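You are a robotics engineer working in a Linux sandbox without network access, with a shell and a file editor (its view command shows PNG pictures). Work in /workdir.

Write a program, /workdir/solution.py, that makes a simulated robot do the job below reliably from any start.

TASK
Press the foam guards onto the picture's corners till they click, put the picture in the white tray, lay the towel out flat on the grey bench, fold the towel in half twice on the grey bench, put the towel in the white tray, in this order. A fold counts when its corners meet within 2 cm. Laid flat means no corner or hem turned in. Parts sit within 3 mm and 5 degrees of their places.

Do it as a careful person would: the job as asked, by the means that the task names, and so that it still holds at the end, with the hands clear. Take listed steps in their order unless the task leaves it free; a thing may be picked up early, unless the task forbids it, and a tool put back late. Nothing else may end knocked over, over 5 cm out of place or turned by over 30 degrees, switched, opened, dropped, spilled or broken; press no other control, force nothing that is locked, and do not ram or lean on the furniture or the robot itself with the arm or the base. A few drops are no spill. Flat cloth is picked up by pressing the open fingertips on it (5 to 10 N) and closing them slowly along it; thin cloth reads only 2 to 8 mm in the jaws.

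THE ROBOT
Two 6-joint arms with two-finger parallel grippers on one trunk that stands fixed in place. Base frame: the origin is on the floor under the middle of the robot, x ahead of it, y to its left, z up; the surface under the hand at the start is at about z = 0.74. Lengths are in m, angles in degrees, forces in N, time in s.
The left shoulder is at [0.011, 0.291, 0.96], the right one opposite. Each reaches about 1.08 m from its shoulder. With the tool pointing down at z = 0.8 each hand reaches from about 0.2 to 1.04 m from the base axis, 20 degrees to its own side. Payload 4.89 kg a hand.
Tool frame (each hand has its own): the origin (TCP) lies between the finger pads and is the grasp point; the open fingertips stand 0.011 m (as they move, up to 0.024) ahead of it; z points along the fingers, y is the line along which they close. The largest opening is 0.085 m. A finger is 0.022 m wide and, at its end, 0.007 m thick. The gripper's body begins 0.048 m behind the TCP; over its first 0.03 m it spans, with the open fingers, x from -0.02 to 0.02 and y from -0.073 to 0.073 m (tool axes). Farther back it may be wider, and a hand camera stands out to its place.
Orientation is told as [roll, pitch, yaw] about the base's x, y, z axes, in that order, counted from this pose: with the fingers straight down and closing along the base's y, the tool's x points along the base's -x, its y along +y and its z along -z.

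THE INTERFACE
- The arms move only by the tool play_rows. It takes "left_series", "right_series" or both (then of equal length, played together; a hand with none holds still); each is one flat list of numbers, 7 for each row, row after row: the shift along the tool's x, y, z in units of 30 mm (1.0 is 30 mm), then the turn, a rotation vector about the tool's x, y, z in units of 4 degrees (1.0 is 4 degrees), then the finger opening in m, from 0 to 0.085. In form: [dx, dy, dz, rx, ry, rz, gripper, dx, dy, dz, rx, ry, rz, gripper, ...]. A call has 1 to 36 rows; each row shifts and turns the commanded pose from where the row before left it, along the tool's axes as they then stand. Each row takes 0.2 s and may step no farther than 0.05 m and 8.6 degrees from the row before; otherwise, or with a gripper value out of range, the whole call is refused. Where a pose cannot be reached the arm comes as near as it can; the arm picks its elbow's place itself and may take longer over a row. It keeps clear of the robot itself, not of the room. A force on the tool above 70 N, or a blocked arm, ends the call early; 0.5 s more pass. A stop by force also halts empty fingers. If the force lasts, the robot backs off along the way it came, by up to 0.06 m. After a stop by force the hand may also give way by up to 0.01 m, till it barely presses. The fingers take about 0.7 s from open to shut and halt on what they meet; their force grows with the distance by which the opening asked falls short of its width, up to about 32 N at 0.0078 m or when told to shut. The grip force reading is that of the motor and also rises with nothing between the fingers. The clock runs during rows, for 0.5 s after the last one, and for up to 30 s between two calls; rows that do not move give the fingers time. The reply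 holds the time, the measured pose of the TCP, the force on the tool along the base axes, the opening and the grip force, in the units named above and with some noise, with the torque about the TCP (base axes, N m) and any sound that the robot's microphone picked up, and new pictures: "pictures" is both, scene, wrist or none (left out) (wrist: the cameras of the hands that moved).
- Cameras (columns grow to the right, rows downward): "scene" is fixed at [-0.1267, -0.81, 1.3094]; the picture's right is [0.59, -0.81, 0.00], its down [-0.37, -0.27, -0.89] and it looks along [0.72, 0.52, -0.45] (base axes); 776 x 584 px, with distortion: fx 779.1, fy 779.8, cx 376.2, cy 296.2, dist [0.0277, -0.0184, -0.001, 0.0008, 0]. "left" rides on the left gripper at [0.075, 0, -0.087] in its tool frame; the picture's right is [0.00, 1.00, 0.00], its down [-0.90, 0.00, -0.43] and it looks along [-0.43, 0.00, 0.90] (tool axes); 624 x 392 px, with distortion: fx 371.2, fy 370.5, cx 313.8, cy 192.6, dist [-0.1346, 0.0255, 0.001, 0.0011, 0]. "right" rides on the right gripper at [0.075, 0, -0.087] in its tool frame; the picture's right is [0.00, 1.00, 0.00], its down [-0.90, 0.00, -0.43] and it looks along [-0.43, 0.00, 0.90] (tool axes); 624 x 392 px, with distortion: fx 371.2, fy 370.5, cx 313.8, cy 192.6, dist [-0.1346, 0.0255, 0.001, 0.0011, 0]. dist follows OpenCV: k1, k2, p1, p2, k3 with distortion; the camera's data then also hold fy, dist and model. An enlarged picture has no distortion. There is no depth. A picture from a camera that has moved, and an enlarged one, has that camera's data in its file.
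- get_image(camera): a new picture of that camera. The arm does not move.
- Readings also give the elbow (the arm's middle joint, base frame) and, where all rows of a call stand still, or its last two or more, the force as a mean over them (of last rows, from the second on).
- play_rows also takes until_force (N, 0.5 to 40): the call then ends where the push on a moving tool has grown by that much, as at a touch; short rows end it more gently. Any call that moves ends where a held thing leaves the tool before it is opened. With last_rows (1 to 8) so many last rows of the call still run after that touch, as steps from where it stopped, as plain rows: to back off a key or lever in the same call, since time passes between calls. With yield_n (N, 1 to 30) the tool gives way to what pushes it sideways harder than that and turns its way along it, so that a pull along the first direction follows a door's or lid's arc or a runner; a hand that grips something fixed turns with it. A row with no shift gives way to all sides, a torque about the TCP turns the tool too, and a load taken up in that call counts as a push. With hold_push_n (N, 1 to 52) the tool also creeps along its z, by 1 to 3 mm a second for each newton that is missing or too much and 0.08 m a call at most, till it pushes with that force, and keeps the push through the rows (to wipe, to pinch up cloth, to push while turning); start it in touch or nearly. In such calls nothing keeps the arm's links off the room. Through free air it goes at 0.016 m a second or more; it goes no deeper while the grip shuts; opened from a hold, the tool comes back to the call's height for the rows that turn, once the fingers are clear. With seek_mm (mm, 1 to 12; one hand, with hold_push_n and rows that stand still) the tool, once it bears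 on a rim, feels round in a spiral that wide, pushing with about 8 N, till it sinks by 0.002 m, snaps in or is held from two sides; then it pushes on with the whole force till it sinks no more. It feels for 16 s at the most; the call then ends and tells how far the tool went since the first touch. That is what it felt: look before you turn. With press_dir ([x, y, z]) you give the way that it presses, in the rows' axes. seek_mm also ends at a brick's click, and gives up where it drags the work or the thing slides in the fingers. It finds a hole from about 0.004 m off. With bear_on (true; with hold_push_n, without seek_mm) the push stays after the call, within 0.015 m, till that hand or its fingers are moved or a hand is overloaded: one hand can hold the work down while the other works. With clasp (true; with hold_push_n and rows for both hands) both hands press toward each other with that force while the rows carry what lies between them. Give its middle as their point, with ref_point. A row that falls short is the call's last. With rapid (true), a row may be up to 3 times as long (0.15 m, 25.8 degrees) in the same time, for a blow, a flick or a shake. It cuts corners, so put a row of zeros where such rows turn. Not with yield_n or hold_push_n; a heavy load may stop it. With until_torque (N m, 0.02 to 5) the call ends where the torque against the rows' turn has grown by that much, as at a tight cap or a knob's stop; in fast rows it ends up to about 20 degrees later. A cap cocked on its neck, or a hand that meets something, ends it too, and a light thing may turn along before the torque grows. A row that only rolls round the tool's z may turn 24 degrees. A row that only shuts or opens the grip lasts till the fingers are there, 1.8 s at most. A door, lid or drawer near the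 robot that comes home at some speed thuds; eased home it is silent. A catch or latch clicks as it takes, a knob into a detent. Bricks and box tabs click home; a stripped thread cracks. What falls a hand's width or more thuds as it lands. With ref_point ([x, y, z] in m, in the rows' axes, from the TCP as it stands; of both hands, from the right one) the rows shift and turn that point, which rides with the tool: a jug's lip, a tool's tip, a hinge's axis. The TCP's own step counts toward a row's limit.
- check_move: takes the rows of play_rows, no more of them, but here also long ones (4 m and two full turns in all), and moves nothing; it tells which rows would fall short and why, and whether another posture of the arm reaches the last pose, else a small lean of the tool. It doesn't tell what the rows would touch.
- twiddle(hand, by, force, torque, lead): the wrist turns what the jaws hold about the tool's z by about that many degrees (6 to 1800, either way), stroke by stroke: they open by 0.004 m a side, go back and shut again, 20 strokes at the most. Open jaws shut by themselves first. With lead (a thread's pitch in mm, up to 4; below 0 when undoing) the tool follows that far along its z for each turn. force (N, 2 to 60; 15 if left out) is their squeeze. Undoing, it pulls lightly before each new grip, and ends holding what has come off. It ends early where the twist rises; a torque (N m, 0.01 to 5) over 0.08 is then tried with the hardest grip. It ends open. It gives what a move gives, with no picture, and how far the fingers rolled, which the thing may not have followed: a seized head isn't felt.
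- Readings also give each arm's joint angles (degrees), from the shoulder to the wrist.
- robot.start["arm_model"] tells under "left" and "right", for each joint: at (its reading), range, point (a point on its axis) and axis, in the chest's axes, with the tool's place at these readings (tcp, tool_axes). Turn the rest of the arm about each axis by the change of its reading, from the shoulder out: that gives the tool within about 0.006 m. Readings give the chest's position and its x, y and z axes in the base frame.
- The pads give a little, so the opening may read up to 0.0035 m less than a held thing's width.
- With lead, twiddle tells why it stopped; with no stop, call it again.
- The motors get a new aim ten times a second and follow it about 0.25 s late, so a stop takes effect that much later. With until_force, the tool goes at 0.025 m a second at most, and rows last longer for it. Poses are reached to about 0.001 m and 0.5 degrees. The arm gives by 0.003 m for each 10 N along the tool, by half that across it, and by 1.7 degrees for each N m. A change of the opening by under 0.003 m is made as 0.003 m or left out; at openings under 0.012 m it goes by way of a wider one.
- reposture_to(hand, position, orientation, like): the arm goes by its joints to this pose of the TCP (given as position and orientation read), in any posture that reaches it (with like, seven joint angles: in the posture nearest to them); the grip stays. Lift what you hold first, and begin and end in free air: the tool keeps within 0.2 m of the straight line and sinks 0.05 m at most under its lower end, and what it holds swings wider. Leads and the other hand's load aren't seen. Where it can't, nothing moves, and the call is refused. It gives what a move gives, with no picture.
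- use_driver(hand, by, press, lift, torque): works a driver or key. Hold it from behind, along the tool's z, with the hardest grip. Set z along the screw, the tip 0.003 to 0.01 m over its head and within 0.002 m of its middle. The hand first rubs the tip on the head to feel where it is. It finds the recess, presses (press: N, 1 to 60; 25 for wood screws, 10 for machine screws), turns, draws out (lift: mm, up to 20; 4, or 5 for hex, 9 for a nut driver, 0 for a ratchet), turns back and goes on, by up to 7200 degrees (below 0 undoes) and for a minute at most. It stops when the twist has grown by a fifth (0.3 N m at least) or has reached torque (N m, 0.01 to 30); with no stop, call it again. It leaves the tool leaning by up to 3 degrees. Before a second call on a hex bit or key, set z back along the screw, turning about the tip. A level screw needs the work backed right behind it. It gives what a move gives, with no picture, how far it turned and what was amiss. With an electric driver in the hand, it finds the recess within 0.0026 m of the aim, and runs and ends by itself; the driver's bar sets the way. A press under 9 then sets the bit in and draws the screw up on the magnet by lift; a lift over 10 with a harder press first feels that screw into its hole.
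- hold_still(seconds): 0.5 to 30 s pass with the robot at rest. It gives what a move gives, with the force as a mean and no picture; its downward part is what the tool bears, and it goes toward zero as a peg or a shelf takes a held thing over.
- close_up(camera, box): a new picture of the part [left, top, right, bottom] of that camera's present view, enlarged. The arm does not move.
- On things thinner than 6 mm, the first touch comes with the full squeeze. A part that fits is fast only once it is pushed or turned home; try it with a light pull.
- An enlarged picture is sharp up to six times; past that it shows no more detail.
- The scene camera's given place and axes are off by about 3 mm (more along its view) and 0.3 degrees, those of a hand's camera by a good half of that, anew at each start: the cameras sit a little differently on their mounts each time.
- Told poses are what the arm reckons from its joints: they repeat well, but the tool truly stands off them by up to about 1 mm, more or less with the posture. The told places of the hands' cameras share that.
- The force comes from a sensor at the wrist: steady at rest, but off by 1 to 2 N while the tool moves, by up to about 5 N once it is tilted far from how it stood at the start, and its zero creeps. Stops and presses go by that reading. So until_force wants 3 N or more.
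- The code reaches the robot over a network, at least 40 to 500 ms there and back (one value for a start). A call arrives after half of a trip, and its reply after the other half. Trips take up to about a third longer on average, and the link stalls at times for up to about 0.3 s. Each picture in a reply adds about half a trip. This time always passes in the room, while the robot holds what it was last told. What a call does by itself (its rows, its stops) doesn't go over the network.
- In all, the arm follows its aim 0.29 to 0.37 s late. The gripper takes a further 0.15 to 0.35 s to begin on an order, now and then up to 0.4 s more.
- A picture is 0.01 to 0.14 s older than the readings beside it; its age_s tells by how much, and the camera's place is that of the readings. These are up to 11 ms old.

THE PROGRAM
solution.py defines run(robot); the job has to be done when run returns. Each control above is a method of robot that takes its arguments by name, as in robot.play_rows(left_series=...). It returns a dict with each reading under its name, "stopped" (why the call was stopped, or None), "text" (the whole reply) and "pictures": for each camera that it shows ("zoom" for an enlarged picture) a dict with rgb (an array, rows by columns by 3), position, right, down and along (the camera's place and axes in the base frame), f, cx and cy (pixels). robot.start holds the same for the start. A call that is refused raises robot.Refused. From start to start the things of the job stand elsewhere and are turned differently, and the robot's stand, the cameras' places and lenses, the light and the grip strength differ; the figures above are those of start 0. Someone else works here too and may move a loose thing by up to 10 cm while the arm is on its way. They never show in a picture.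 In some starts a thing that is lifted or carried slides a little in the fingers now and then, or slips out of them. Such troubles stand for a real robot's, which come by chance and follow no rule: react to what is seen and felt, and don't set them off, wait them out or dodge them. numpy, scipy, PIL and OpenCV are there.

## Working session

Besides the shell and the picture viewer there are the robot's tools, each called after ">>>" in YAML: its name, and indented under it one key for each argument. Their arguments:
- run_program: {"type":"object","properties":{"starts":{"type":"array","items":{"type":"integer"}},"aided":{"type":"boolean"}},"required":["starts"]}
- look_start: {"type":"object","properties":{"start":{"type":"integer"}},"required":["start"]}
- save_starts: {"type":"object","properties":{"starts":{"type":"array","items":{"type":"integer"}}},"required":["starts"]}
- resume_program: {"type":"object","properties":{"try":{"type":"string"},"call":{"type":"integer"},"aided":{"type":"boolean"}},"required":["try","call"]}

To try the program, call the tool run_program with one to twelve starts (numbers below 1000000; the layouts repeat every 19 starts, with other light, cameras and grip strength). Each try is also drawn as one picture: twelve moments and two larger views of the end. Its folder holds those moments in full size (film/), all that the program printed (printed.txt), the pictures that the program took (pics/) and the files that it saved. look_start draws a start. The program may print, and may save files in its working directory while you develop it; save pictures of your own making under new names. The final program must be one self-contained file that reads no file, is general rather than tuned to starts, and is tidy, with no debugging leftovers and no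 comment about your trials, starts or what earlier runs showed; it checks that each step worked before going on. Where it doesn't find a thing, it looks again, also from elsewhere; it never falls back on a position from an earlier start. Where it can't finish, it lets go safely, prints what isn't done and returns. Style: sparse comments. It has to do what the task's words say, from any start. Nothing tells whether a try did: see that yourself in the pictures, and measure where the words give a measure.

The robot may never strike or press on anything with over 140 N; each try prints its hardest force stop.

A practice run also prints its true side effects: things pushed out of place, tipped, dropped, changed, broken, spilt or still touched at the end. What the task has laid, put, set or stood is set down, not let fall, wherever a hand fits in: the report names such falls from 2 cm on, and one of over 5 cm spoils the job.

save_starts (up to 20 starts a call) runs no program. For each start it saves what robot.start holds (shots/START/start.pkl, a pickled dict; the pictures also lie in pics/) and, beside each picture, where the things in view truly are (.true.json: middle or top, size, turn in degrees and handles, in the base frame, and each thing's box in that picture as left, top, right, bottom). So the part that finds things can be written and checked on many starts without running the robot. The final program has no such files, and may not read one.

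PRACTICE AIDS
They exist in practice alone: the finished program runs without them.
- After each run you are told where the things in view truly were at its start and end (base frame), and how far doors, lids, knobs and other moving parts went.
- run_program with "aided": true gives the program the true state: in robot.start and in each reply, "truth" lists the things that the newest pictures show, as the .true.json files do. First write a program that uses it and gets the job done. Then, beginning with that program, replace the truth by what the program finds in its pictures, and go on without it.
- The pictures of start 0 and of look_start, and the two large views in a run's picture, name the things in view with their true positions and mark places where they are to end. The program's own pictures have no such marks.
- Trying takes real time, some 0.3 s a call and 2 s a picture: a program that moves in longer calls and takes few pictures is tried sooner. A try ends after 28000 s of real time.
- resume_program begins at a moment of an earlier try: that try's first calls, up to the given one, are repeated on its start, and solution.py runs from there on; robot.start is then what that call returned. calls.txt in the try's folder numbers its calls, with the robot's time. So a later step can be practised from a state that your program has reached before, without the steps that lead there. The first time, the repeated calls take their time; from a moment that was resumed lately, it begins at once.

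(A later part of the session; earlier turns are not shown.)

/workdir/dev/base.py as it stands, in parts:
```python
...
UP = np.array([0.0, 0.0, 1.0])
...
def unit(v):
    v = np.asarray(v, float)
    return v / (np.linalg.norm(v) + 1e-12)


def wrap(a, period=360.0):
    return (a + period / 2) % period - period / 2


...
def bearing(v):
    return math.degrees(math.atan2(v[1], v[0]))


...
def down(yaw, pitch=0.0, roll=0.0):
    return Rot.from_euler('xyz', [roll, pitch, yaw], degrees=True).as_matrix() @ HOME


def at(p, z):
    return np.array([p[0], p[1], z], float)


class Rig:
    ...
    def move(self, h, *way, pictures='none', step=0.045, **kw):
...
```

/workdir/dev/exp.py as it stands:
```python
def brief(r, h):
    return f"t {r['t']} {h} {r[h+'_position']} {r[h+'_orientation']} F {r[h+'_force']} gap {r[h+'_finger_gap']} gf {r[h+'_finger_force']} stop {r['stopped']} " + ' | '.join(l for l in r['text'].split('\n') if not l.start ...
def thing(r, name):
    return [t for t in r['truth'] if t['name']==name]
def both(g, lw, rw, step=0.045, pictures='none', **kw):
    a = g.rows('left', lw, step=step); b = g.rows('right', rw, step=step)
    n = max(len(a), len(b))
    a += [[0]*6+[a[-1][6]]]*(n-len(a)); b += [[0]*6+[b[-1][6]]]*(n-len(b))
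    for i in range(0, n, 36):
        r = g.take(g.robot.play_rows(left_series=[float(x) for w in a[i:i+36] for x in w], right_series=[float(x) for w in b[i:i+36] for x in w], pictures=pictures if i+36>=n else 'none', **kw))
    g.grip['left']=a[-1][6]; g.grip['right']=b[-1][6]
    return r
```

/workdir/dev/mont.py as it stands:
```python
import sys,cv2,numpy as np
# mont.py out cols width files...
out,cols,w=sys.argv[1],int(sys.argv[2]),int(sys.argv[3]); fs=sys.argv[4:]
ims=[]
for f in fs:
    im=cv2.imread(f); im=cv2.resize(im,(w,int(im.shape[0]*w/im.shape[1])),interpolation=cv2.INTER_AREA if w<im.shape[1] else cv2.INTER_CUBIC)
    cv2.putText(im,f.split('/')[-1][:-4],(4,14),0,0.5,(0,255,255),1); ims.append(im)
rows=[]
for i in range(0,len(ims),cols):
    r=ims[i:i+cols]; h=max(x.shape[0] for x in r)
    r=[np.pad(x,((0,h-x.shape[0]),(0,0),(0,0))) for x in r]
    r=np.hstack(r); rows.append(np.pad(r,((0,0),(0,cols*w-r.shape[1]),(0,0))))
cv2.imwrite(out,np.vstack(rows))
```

```bash
cd /workdir; d=$(ls -d runs/*|tail -1); cat $d/printed.txt;  python3 dev/mont.py pics/m.png 3 560 $(ls $d/pics/*.png | tail -n +4)
```

```text
-127.48522245578015
t 3.0 left [0.7419, -0.1119, 0.7753] [-0.3, 0.0, -37.6] F [0.1, 0.1, 0.3] gap 0.0401 gf 0.1 stop None 
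t 4.7 left [0.742, -0.1121, 0.7662] [-0.3, -0.1, -37.6] F [0.4, -0.2, 2.4] gap 0.0401 gf 0.3 stop stopped in row 1 (left hand): the force on the tool changed by as much as was asked; the commanded pose now lies on the row's line, as far along as the tool got stopped in row 1 (left hand): the force on the tool changed by as much as was asked; the commanded pose now lies on the row's line, as far along as the tool got
t 13.3 left [0.7419, -0.1122, 0.7671] [0.1, -0.3, -37.6] F [0.6, -0.6, 6.9] gap 0.0053 gf 4.5 stop None 
t 15.3 left [0.7423, -0.1121, 0.8462] [0.1, -0.3, -37.7] F [-0.1, 0.0, -0.5] gap 0.0031 gf 27.2 stop None  [{'name': 'towel', 'centre': [0.662, -0.214, 0.761], 'corners': [[0.53, -0.13, 0.744], [0.641, -0.336, 0.752], [0.749, -0.266, 0.775], [0.769, -0.107, 0.812]], 'top_z': 0.825, 'own_corners': [[0.612, -0.237, 0.743], [0.668, -0.339, 0.743], [0.743, -0.1, 0.811], [0.53, -0.13, 0.744]], 'lies_open': 0.36}]
t 17.7 left [0.6008, -0.1007, 1.1008] [0.2, 0.4, 0.2] F [0.2, -0.3, -1.7] gap 0.0029 gf 26.1 stop None  [{'name': 'towel', 'centre': [0.613, -0.14, 0.852], 'corners': [[0.522, -0.123, 0.828], [0.608, -0.254, 0.749], [0.731, -0.167, 0.744], [0.625, -0.078, 1.058]], 'top_z': 1.08, 'own_corners': [[0.611, -0.231, 0.742], [0.731, -0.167, 0.744], [0.593, -0.093, 1.058], [0.522, -0.123, 0.828]], 'lies_open': 0.2}]
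t 19.6 left [0.5997, -0.1001, 1.23] [-0.1, -0.2, 0.0] F [0.4, -0.3, -0.6] gap 0.0029 gf 26.6 stop None left hand out of reach, approached as far as the arm can: row 4 (row 4: joint 3 at its end (1 is at the shoulder); short by 0.042 m and 0.0 degrees) [{'name': 'towel', 'centre': [0.609, -0.112, 0.96], 'corners': [[0.547, -0.145, 0.797], [0.676, -0.144, 0.775], [0.69, -0.107, 0.793], [0.558, -0.072, 0.822]], 'top_z': 1.209, 'own_corners': [[0.586, -0.181, 0.743], [0.558, -0.072, 0.822], [0.593, -0.092, 1.187], [0.563, -0.163, 0.955]], 'lies_open': 0.1}]
t 23.4 right [0.5994, -0.4995, 1.1005] [-0.8, -60.0, 90.5] F [1.1, 0.6, 0.8] gap 0.0852 gf 0.0 stop None  [{'name': 'towel', 'centre': [0.609, -0.101, 0.961], 'corners': [[0.549, -0.117, 0.807], [0.586, -0.181, 0.743], [0.68, -0.126, 0.78], [0.572, -0.014, 0.828]], 'top_z': 1.209, 'own_corners': [[0.586, -0.181, 0.743], [0.572, -0.014, 0.828], [0.593, -0.092, 1.187], [0.568, -0.143, 0.95]], 'lies_open': 0.11}]
```

View /workdir/pics/m.png

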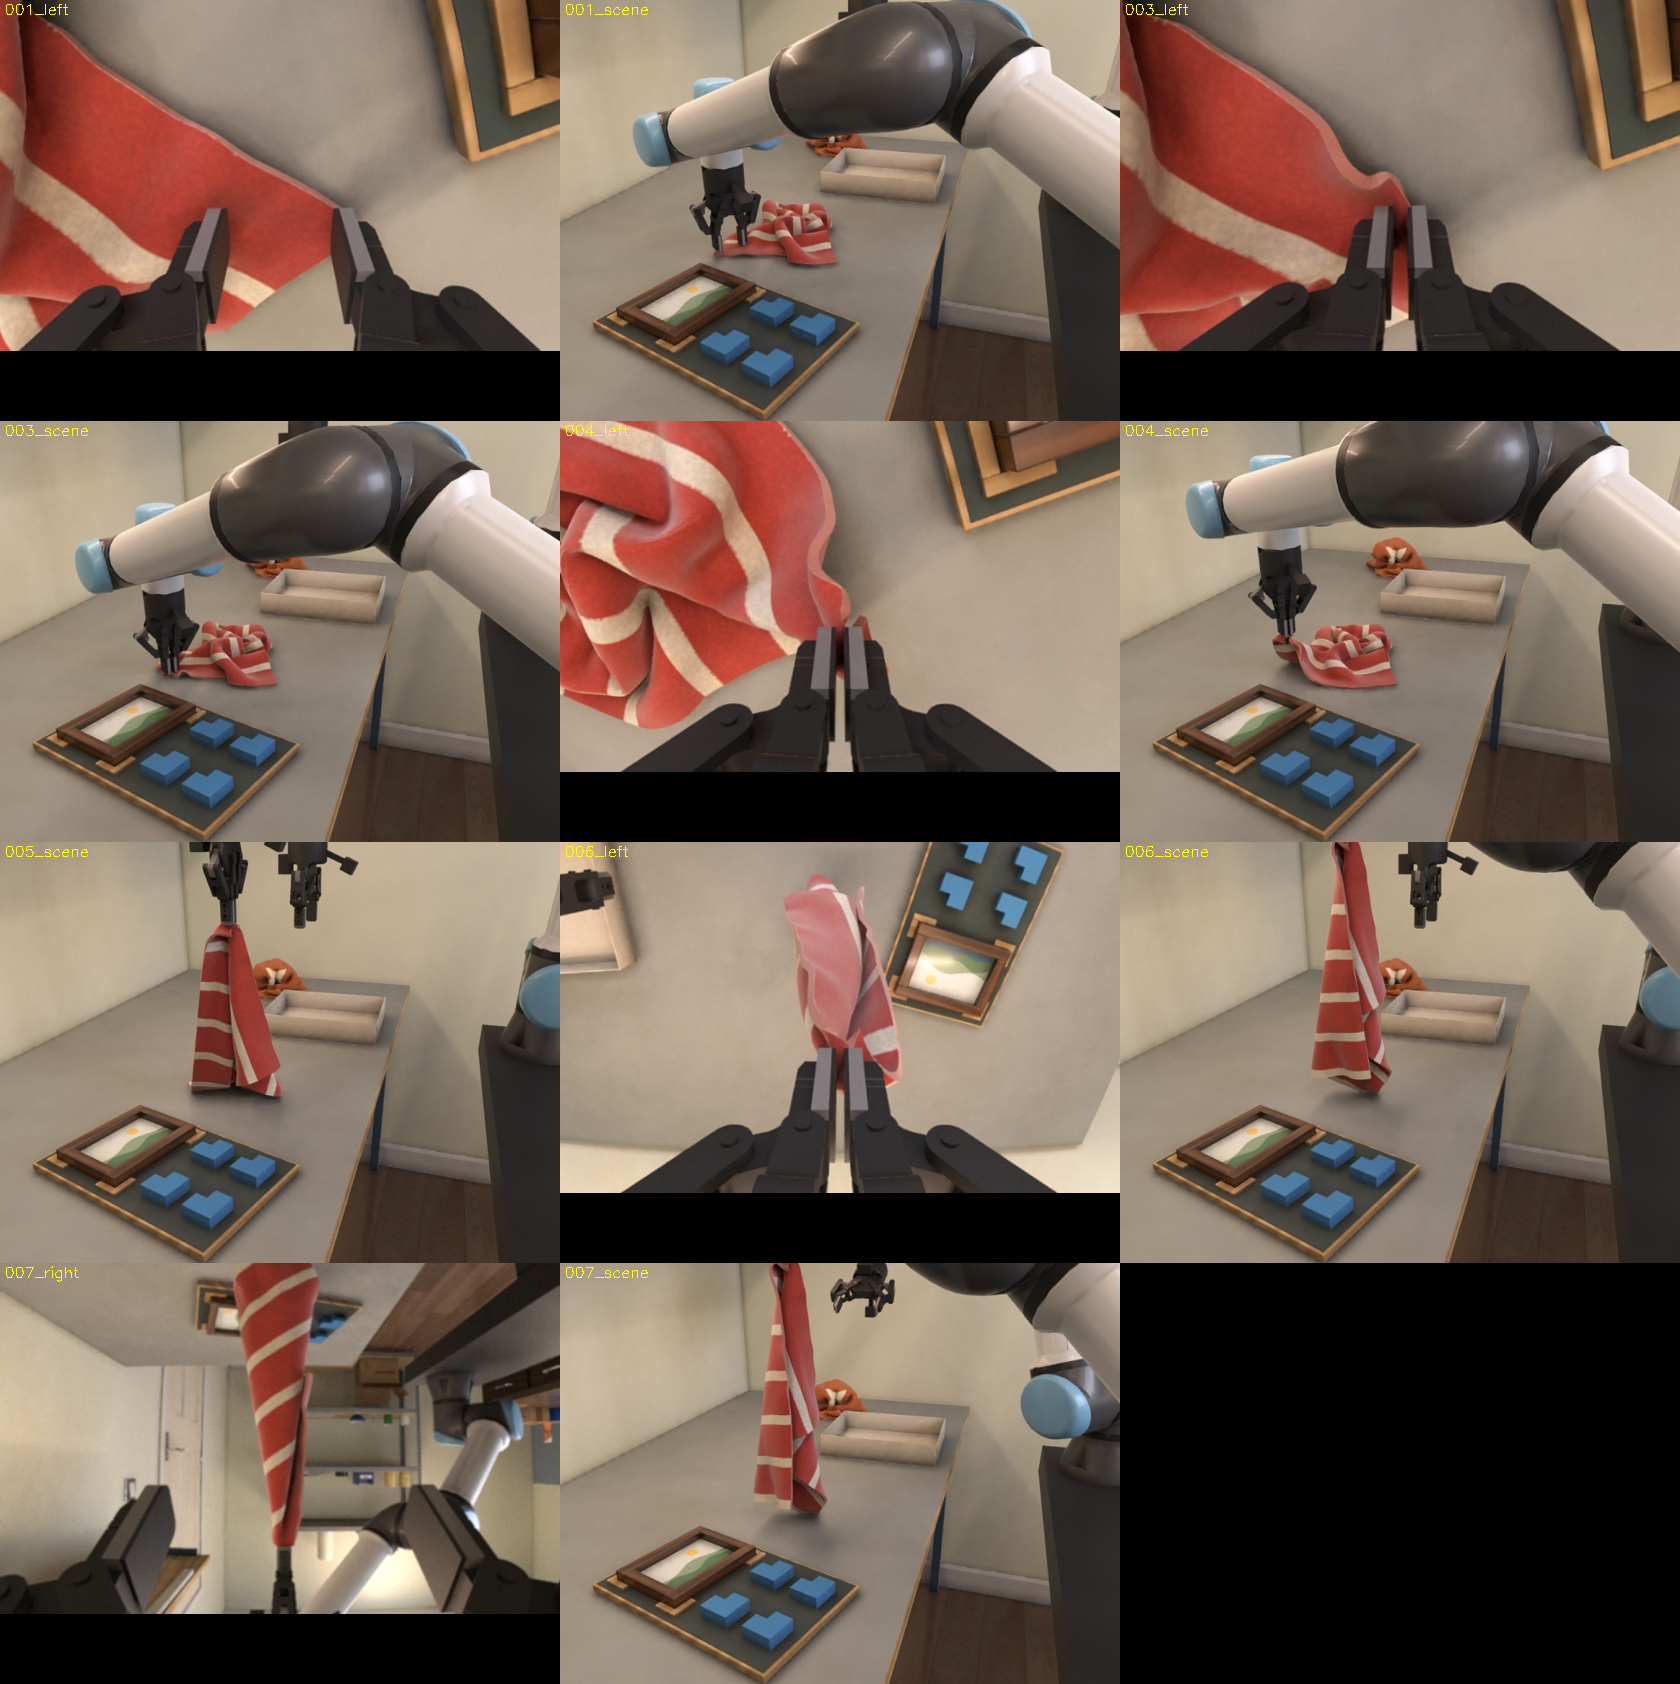

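```bash
cd /workdir; cat > dev/e3.py <<'E'
def pinch(g, h, p, yaw, w=0.04, pics='none'):
    R = down(yaw)
    r = g.move(h, (at(p, 0.85), R, w), (at(p, 0.775), R, w), pictures=pics); print(brief(r,h))
    r = g.move(h, (at(p, 0.74), R, w), until_force=4); print(brief(r,h)[:120])
    way = [(None,None,w,1)] + [(None,None,x) for x in np.linspace(w,0,7)[1:]] + [(None,None,0,2)]
    r = g.move(h, *way, hold_push_n=7, pictures=pics); print(brief(r,h))
    return r
def tw(r):
    t = thing(r,'towel')
    return (t[0]['own_corners'], t[0]['lies_open'], t[0]['top_z']) if t else None
def run(robot):
    g = Rig(robot)
    C = np.array(thing(robot.start,'towel')[0]['own_corners'])
    m = np.array(thing(robot.start,'towel')[0]['centre'])
    e = unit(at(C[2]-C[3],0)); n = np.cross(e, UP)
    if n@(m-C[2])<0: n=-n
    yaw = wrap(bearing(e)-90,180)
    pinch(g,'left', C[2]-e*0.025+n*0.012, yaw)
    r = g.move('left',(at(g.pos['left'],0.80),None),(at(g.pos['left']+[0.0,0.02,0],0.80),None))
    pinch(g,'right', C[3]+e*0.025+n*0.012, yaw)
    pl, pr = g.pos['left'], g.pos['right']
    r = both(g, [(at(pl,0.95),None,None,5)], [(at(pr,0.95),None,None,5)], pictures='scene'); print(brief(r,'left'), tw(r))
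    cx, cy = 0.50, -0.24
    r = both(g, [([cx,cy+0.10,1.22],down(0),None,14)], [([cx,cy-0.10,1.22],down(0),None,14)], pictures='scene'); print(brief(r,'left'),brief(r,'right'), tw(r))
    for w in (0.22,0.24,0.25,0.26,0.27,0.28):
        r = both(g, [([cx,cy+w/2,1.22],down(0)),(None,None,None,2)], [([cx,cy-w/2,1.22],down(0)),(None,None,None,2)]); print(w, r['left_force'], r['right_force'], r['left_finger_gap'], r['right_finger_gap'])
        if r['right_force'][1]-r['left_force'][1]>3: break
    r = robot.get_image(camera='scene'); print(tw(r))
    def P(x,z,s): return [x,cy+s*(w-0.005)/2,z]
    way=lambda s:[(P(0.36,1.22,s),None),(None,None,None,4),(P(0.43,1.14,s),None),(P(0.80,0.80,s),None),(P(0.82,0.775,s),None),(None,None,None,2)]
    r = both(g, way(1), way(-1), step=0.02, pictures='scene'); print(brief(r,'left'),brief(r,'right'), tw(r))
    r = both(g, [(None,None,0.04,4),(at(g.pos['left'],0.9),None)], [(None,None,0.04,4),(at(g.pos['right'],0.9),None)], pictures='scene'); print(tw(r))
    r = both(g, [([0.55,0.2,1.05],None,0.085)], [([0.66,cy,1.1],down(0,25),0.085)], pictures='both'); print(tw(r))
E
cat dev/base.py dev/cam.py dev/exp.py dev/e3.py > solution.py
```

```text
(no output)
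```

>>> run_program:
  starts: [7,9,0]
  aided: true

```text
start 7: the program ran to its end; ended at 49 s after 15 calls; force stops 0; side effects: none; picture: runs/004_start7/film.png
truly, at the start (base frame, m): corner guard middle [0.521, 0.194, 0.763], turned -106.0 degrees; corner guard middle [0.595, 0.173, 0.763], turned -106.0 degrees; corner guard middle [0.494, 0.098, 0.763], turned -106.0 degrees; corner guard middle [0.568, 0.077, 0.763], turned -106.0 degrees; picture middle [0.704, 0.091, 0.764], turned -106.0 degrees; white tray top [0.545, -0.604, 0.744], turned -88.0 degrees; towel middle [0.658, -0.221, 0.759], its own corners [[0.612, -0.237, 0.743], [0.668, -0.339, 0.743], [0.76, -0.088, 0.743], [0.531, -0.131, 0.744]], 32% lying open; grey bench top [0.77, -0.27, 0.74], turned -90.0 degrees; picture board middle [0.629, 0.112, 0.749], turned -106.0 degrees; white tray middle [0.545, -0.604, 0.767], turned -88.0 degrees
truly, at the end (base frame, m): corner guard middle [0.521, 0.194, 0.763], turned -106.0 degrees; corner guard middle [0.595, 0.173, 0.763], turned -106.0 degrees; corner guard middle [0.494, 0.098, 0.763], turned -106.0 degrees; corner guard middle [0.568, 0.077, 0.763], turned -106.0 degrees; picture middle [0.704, 0.091, 0.764], turned -106.0 degrees; white tray top [0.545, -0.604, 0.744], turned -88.0 degrees; towel middle [0.67, -0.246, 0.745], its own corners [[0.475, -0.398, 0.743], [0.472, -0.118, 0.743], [0.784, -0.096, 0.75], [0.776, -0.39, 0.749]], 81% lying open; grey bench top [0.77, -0.27, 0.74], turned -90.0 degrees; picture board middle [0.629, 0.112, 0.749], turned -106.0 degrees
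t 3.2 left [0.7379, -0.1041, 0.7756] [-0.3, 0.0, -79.4] F [0.1, -0.2, 0.0] gap 0.0401 gf 0.1 stop None 
t 4.7 left [0.738, -0.1045, 0.7663] [0.3, 0.0, -79.3] F [-0.1, 0.3, 2.3] gap 0.0403 gf 0.2 stop stopped in row 1 (left h
t 12.7 left [0.7383, -0.1047, 0.7672] [0.2, -0.2, -79.4] F [-1.2, 0.9, 7.3] gap 0.0072 gf 4.5 stop None 
t 17.9 right [0.5578, -0.1382, 0.7748] [0.0, 0.0, -79.5] F [0.9, -0.2, 0.8] gap 0.0401 gf 0.0 stop None 
t 19.4 right [0.5586, -0.1382, 0.7664] [0.0, 0.0, -79.4] F [1.1, -0.5, 2.8] gap 0.0401 gf 0.1 stop stopped in row 1 (rig
t 23.2 right [0.5585, -0.1381, 0.7677] [0.2, -0.1, -79.5] F [-0.3, 0.0, 8.0] gap 0.0043 gf 26.4 stop None 
t 25.0 left [0.738, -0.0847, 0.9491] [-0.1, 0.0, -79.3] F [0.0, -0.3, -0.5] gap 0.0043 gf 26.8 stop None  ([[0.6, -0.24, 0.743], [0.682, -0.33, 0.743], [0.743, -0.071, 0.91], [0.547, -0.132, 0.912]], 0.37, 0.937)
t 28.7 left [0.4996, -0.14, 1.2191] [0.1, 0.0, -0.3] F [0.3, -0.8, -0.4] gap 0.0043 gf 26.7 stop None  t 28.7 right [0.5, -0.3408, 1.2183] [0.3, 0.2, 0.0] F [0.3, -0.5, 0.0] gap 0.0043 gf 26.8 stop None  ([[0.544, -0.378, 0.837], [0.553, -0.095, 0.825], [0.486, -0.133, 1.18], [0.493, -0.349, 1.182]], 0.16, 1.208)
0.22 [-1.0, -5.0, -0.6] [1.5, 4.6, 0.4] 0.0043 0.0043
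([[0.524, -0.381, 0.84], [0.564, -0.1, 0.826], [0.485, -0.125, 1.181], [0.494, -0.358, 1.184]], 0.15, 1.209)
t 40.9 left [0.8053, -0.1296, 0.7945] [-0.7, -0.3, 0.0] F [-1.5, -8.7, -0.1] gap 0.0043 gf 26.9 stop None left hand out of reach, approached as far as the arm can: row 8 (row 8: joint 3 at its end (1 is at the shoulder); short by 0.009 m and 0.0 degrees) t 40.9 right [0.7972, -0.3492, 0.7994] [0.3, -0.4, -0.1] F [1.6, 8.2, 0.2] gap 0.0043 gf 26.5 stop None left hand out of reach, approached as far as the arm can: row 8 (row 8: joint 3 at its end (1 is at the shoulder); short by 0.009 m and 0.0 degrees) ([[0.475, -0.398, 0.743], [0.472, -0.118, 0.743], [0.791, -0.124, 0.756], [0.79, -0.358, 0.763]], 0.81, 0.789)
([[0.475, -0.398, 0.743], [0.472, -0.118, 0.743], [0.784, -0.096, 0.75], [0.776, -0.39, 0.749]], 0.81, 0.766)
([[0.475, -0.398, 0.743], [0.472, -0.118, 0.743], [0.784, -0.096, 0.75], [0.776, -0.39, 0.749]], 0.81, 0.766)

start 9: the program ran to its end; ended at 51 s after 15 calls; force stops 0; side effects: none; picture: runs/004_start9/film.png
truly, at the start (base frame, m): corner guard middle [0.774, 0.004, 0.763], turned 96.0 degrees; corner guard middle [0.699, -0.004, 0.763], turned 96.0 degrees; corner guard middle [0.764, 0.103, 0.763], turned 96.0 degrees; corner guard middle [0.688, 0.095, 0.763], turned 96.0 degrees; picture middle [0.566, 0.032, 0.764], turned 96.0 degrees; white tray top [0.516, -0.661, 0.744], turned -94.0 degrees; towel middle [0.536, -0.218, 0.761], its own corners [[0.495, -0.244, 0.743], [0.578, -0.324, 0.743], [0.561, -0.082, 0.743], [0.383, -0.206, 0.743]], 29% lying open; grey bench top [0.72, -0.32, 0.74], turned -90.0 degrees; picture board middle [0.644, 0.04, 0.749], turned 96.0 degrees; white tray middle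 [0.516, -0.661, 0.767], turned -94.0 degrees
truly, at the end (base frame, m): corner guard middle [0.774, 0.004, 0.763], turned 96.0 degrees; corner guard middle [0.699, -0.004, 0.763], turned 96.0 degrees; corner guard middle [0.764, 0.103, 0.763], turned 96.0 degrees; corner guard middle [0.688, 0.095, 0.763], turned 96.0 degrees; picture middle [0.566, 0.032, 0.764], turned 96.0 degrees; white tray top [0.516, -0.661, 0.744], turned -94.0 degrees; towel middle [0.672, -0.232, 0.744], its own corners [[0.477, -0.388, 0.745], [0.472, -0.09, 0.743], [0.797, -0.091, 0.75], [0.774, -0.365, 0.749]], 88% lying open; grey bench top [0.72, -0.32, 0.74], turned -90.0 degrees; picture board middle [0.644, 0.04, 0.749], turned 96.0 degrees
t 2.5 left [0.5467, -0.1062, 0.7742] [-0.1, 0.2, -55.3] F [0.1, -0.1, 0.4] gap 0.04 gf 0.1 stop None 
t 4.0 left [0.5471, -0.1062, 0.7661] [-0.1, 0.1, -55.2] F [0.6, 0.3, 2.9] gap 0.04 gf 0.2 stop stopped in row 1 (left ha
t 12.7 left [0.5477, -0.1062, 0.7674] [-0.1, -0.1, -55.2] F [-0.8, 1.2, 7.5] gap 0.0064 gf 9.0 stop None 
t 16.4 right [0.4101, -0.2013, 0.7746] [-0.1, 0.2, -55.3] F [0.3, 0.3, 0.1] gap 0.04 gf 0.0 stop None 
t 17.9 right [0.4105, -0.2015, 0.7661] [0.1, 0.2, -55.3] F [0.4, 0.2, 1.6] gap 0.04 gf 0.0 stop stopped in row 1 (right 
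t 26.2 right [0.4109, -0.2013, 0.7671] [0.1, -0.2, -55.2] F [1.1, -0.5, 6.0] gap 0.0067 gf 4.3 stop None 
t 28.0 left [0.5465, -0.0858, 0.9504] [0.0, 0.0, -55.2] F [0.4, -0.1, -0.2] gap 0.0059 gf 7.3 stop None  ([[0.489, -0.25, 0.743], [0.585, -0.319, 0.748], [0.545, -0.074, 0.913], [0.4, -0.188, 0.922]], 0.32, 0.947)
t 31.6 left [0.4992, -0.1418, 1.2205] [-0.3, 0.1, -0.3] F [-1.0, -6.1, -0.5] gap 0.0064 gf 8.7 stop None  t 31.6 right [0.4999, -0.3383, 1.2206] [0.2, 0.0, -0.2] F [1.2, 6.0, -0.9] gap 0.0048 gf 38.8 stop None  ([[0.49, -0.368, 0.83], [0.571, -0.108, 0.834], [0.486, -0.135, 1.183], [0.483, -0.339, 1.195]], 0.14, 1.217)
0.22 [-2.4, -15.7, 0.3] [2.1, 15.7, -0.2] 0.0087 0.0048
([[0.517, -0.366, 0.828], [0.57, -0.096, 0.831], [0.485, -0.124, 1.184], [0.483, -0.349, 1.194]], 0.12, 1.216)
t 43.8 left [0.8064, -0.1293, 0.7963] [-1.5, -0.1, -1.0] F [-4.8, -25.0, 1.5] gap 0.0073 gf 34.1 stop None left hand out of reach, approached as far as the arm can: row 8 (row 8: joint 3 at its end (1 is at the shoulder); short by 0.006 m and 0.0 degrees) t 43.8 right [0.7998, -0.3468, 0.7997] [1.2, -0.2, -0.4] F [4.3, 24.9, -0.8] gap 0.0048 gf 38.8 stop None left hand out of reach, approached as far as the arm can: row 8 (row 8: joint 3 at its end (1 is at the shoulder); short by 0.006 m and 0.0 degrees) ([[0.475, -0.388, 0.745], [0.47, -0.09, 0.743], [0.794, -0.12, 0.76], [0.784, -0.348, 0.774]], 0.86, 0.792)
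([[0.477, -0.388, 0.745], [0.472, -0.09, 0.743], [0.797, -0.091, 0.75], [0.774, -0.365, 0.749]], 0.88, 0.77)
([[0.477, -0.388, 0.745], [0.472, -0.09, 0.743], [0.797, -0.091, 0.75], [0.774, -0.365, 0.749]], 0.88, 0.77)

start 0: the program ran to its end; ended at 54 s after 15 calls; force stops 0; side effects: none; picture: runs/004_start0/film.png
truly, at the start (base frame, m): corner guard middle [0.6, 0.221, 0.763], turned -164.0 degrees; corner guard middle [0.622, 0.148, 0.763], turned -164.0 degrees; corner guard middle [0.504, 0.193, 0.763], turned -164.0 degrees; corner guard middle [0.526, 0.12, 0.763], turned -164.0 degrees; picture middle [0.61, 0.011, 0.764], turned -164.0 degrees; white tray top [0.565, -0.541, 0.744], turned -94.0 degrees; towel middle [0.634, -0.219, 0.759], its own corners [[0.586, -0.234, 0.743], [0.639, -0.338, 0.743], [0.727, -0.087, 0.744], [0.532, -0.11, 0.743]], 31% lying open; grey bench top [0.77, -0.22, 0.74], turned -90.0 degrees; white tray middle [0.565, -0.541, 0.767], turned -94.0 degrees; picture board middle [0.588, 0.086, 0.749], turned -164.0 degrees
truly, at the end (base frame, m): corner guard middle [0.6, 0.221, 0.763], turned -164.0 degrees; corner guard middle [0.622, 0.148, 0.763], turned -164.0 degrees; corner guard middle [0.504, 0.193, 0.763], turned -164.0 degrees; corner guard middle [0.526, 0.12, 0.763], turned -164.0 degrees; picture middle [0.61, 0.011, 0.764], turned -164.0 degrees; white tray top [0.565, -0.541, 0.744], turned -94.0 degrees; towel middle [0.677, -0.24, 0.743], its own corners [[0.476, -0.396, 0.745], [0.472, -0.097, 0.744], [0.884, -0.091, 0.744], [0.885, -0.377, 0.744]], 99% lying open; grey bench top [0.77, -0.22, 0.74], turned -90.0 degrees; picture board middle [0.588, 0.086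, 0.749], turned -164.0 degrees
t 3.3 left [0.7043, -0.1019, 0.7751] [-0.1, -0.3, -83.3] F [-0.4, 0.0, 0.2] gap 0.0397 gf 0.1 stop None 
t 4.9 left [0.7044, -0.102, 0.7654] [0.2, 0.3, -83.3] F [-0.2, -0.4, 2.2] gap 0.04 gf 0.2 stop stopped in row 1 (left ha
t 13.1 left [0.7048, -0.102, 0.7662] [0.1, -0.2, -83.4] F [0.6, -0.2, 7.2] gap 0.007 gf 4.5 stop None 
t 18.1 right [0.5582, -0.1191, 0.7755] [0.0, -0.3, -83.4] F [-0.3, 0.3, 0.2] gap 0.04 gf 0.0 stop None 
t 19.6 right [0.5581, -0.1194, 0.7663] [0.1, -0.3, -83.3] F [0.1, 0.4, 3.7] gap 0.04 gf 0.7 stop stopped in row 1 (right
t 28.1 right [0.5589, -0.1189, 0.7675] [0.0, 0.3, -83.4] F [1.3, 0.7, 7.0] gap 0.0067 gf 4.9 stop None 
t 30.5 left [0.704, -0.0817, 0.95] [0.0, -0.1, -83.4] F [-0.1, 0.1, -0.8] gap 0.0045 gf 32.3 stop None  ([[0.578, -0.236, 0.743], [0.65, -0.331, 0.743], [0.712, -0.071, 0.916], [0.549, -0.111, 0.91]], 0.35, 0.939)
t 34.1 left [0.5, -0.1408, 1.2196] [0.3, 0.2, 0.1] F [0.3, -0.4, -0.9] gap 0.0038 gf 32.1 stop None  t 34.1 right [0.5009, -0.3394, 1.2206] [-0.4, -0.1, 0.0] F [-0.1, 0.4, -0.7] gap 0.0038 gf 31.8 stop None  ([[0.475, -0.374, 0.828], [0.547, -0.111, 0.823], [0.489, -0.131, 1.184], [0.494, -0.347, 1.183]], 0.13, 1.209)
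0.22 [-0.5, -6.2, -0.6] [0.7, 6.1, 0.1] 0.0038 0.0038
([[0.473, -0.365, 0.827], [0.557, -0.097, 0.826], [0.488, -0.122, 1.185], [0.493, -0.356, 1.183]], 0.12, 1.21)
t 46.2 left [0.8085, -0.1285, 0.7874] [-0.9, -0.6, -0.4] F [-0.5, -7.5, -0.4] gap 0.0038 gf 32.0 stop None left hand out of reach, approached as far as the arm can: row 9 (row 9: joint 3 at its end (1 is at the shoulder); short by 0.017 m and 0.0 degrees) t 46.2 right [0.8212, -0.3486, 0.7745] [0.7, 0.1, 0.1] F [-0.2, 8.2, 1.4] gap 0.0038 gf 31.9 stop None left hand out of reach, approached as far as the arm can: row 9 (row 9: joint 3 at its end (1 is at the shoulder); short by 0.017 m and 0.0 degrees) ([[0.476, -0.396, 0.745], [0.472, -0.097, 0.744], [0.798, -0.118, 0.753], [0.813, -0.36, 0.747]], 0.88, 0.777)
([[0.476, -0.396, 0.745], [0.472, -0.097, 0.744], [0.884, -0.091, 0.744], [0.885, -0.377, 0.743]], 0.99, 0.76)
([[0.476, -0.396, 0.745], [0.472, -0.097, 0.744], [0.884, -0.091, 0.744], [0.885, -0.377, 0.744]], 0.99, 0.76)
```

```bash
cd /workdir; ls -l --time-style=full-iso runs;  d=$(ls -d runs/*start7|tail -1); python3 dev/mont.py pics/m.png 3 560 $(ls $d/pics/*.png | tail -n +4)
```

```text
total 20
drwxr-xr-x 4 agent agent 4096 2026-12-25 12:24:13.604395929 +0000 002_start0
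drwxr-xr-x 4 agent agent 4096 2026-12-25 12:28:15.016385087 +0000 003_start7
drwxr-xr-x 4 agent agent 4096 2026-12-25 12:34:37.316367919 +0000 004_start0
drwxr-xr-x 4 agent agent 4096 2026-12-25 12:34:10.140369139 +0000 004_start7
drwxr-xr-x 4 agent agent 4096 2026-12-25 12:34:29.616368264 +0000 004_start9
```

View /workdir/pics/m.png

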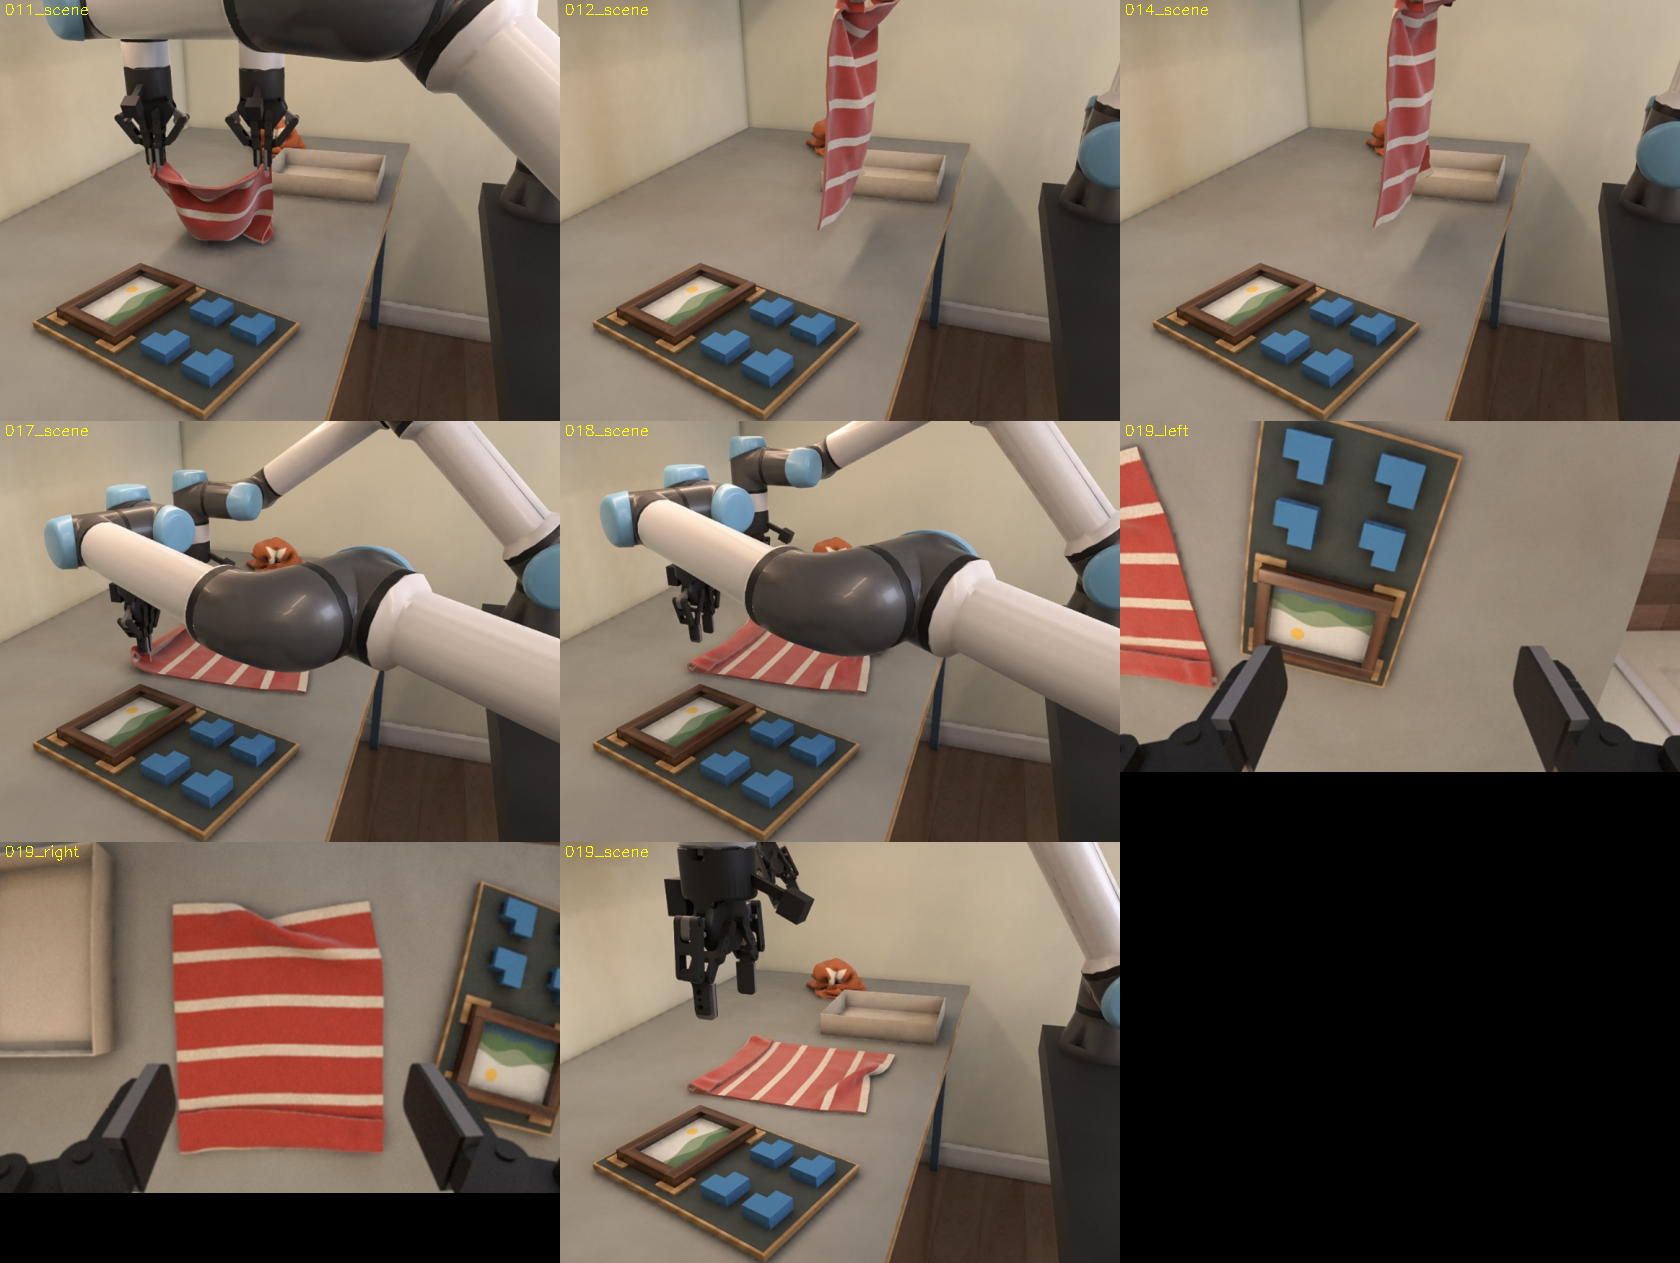

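```bash
cd /workdir; cat > dev/e4.py <<'E'
import time
def run(robot):
    print('KEY', robot.start['pictures']['scene']['position'].round(4).tolist(), robot.start['left_position'], robot.start['right_position'])
    r = robot.play_rows(left_series=[0,0,1,0,0,0,0.085], pictures='none'); print(r['t'], r['left_position'], r['left_orientation'])
    for i in range(3):
        r = robot.play_rows(left_series=[0,0,0,0,0,0,0.085], pictures='none'); print(r['t'], r['left_position'], r['left_orientation'])
E
cat dev/e4.py > solution.py
```

```text
(no output)
```

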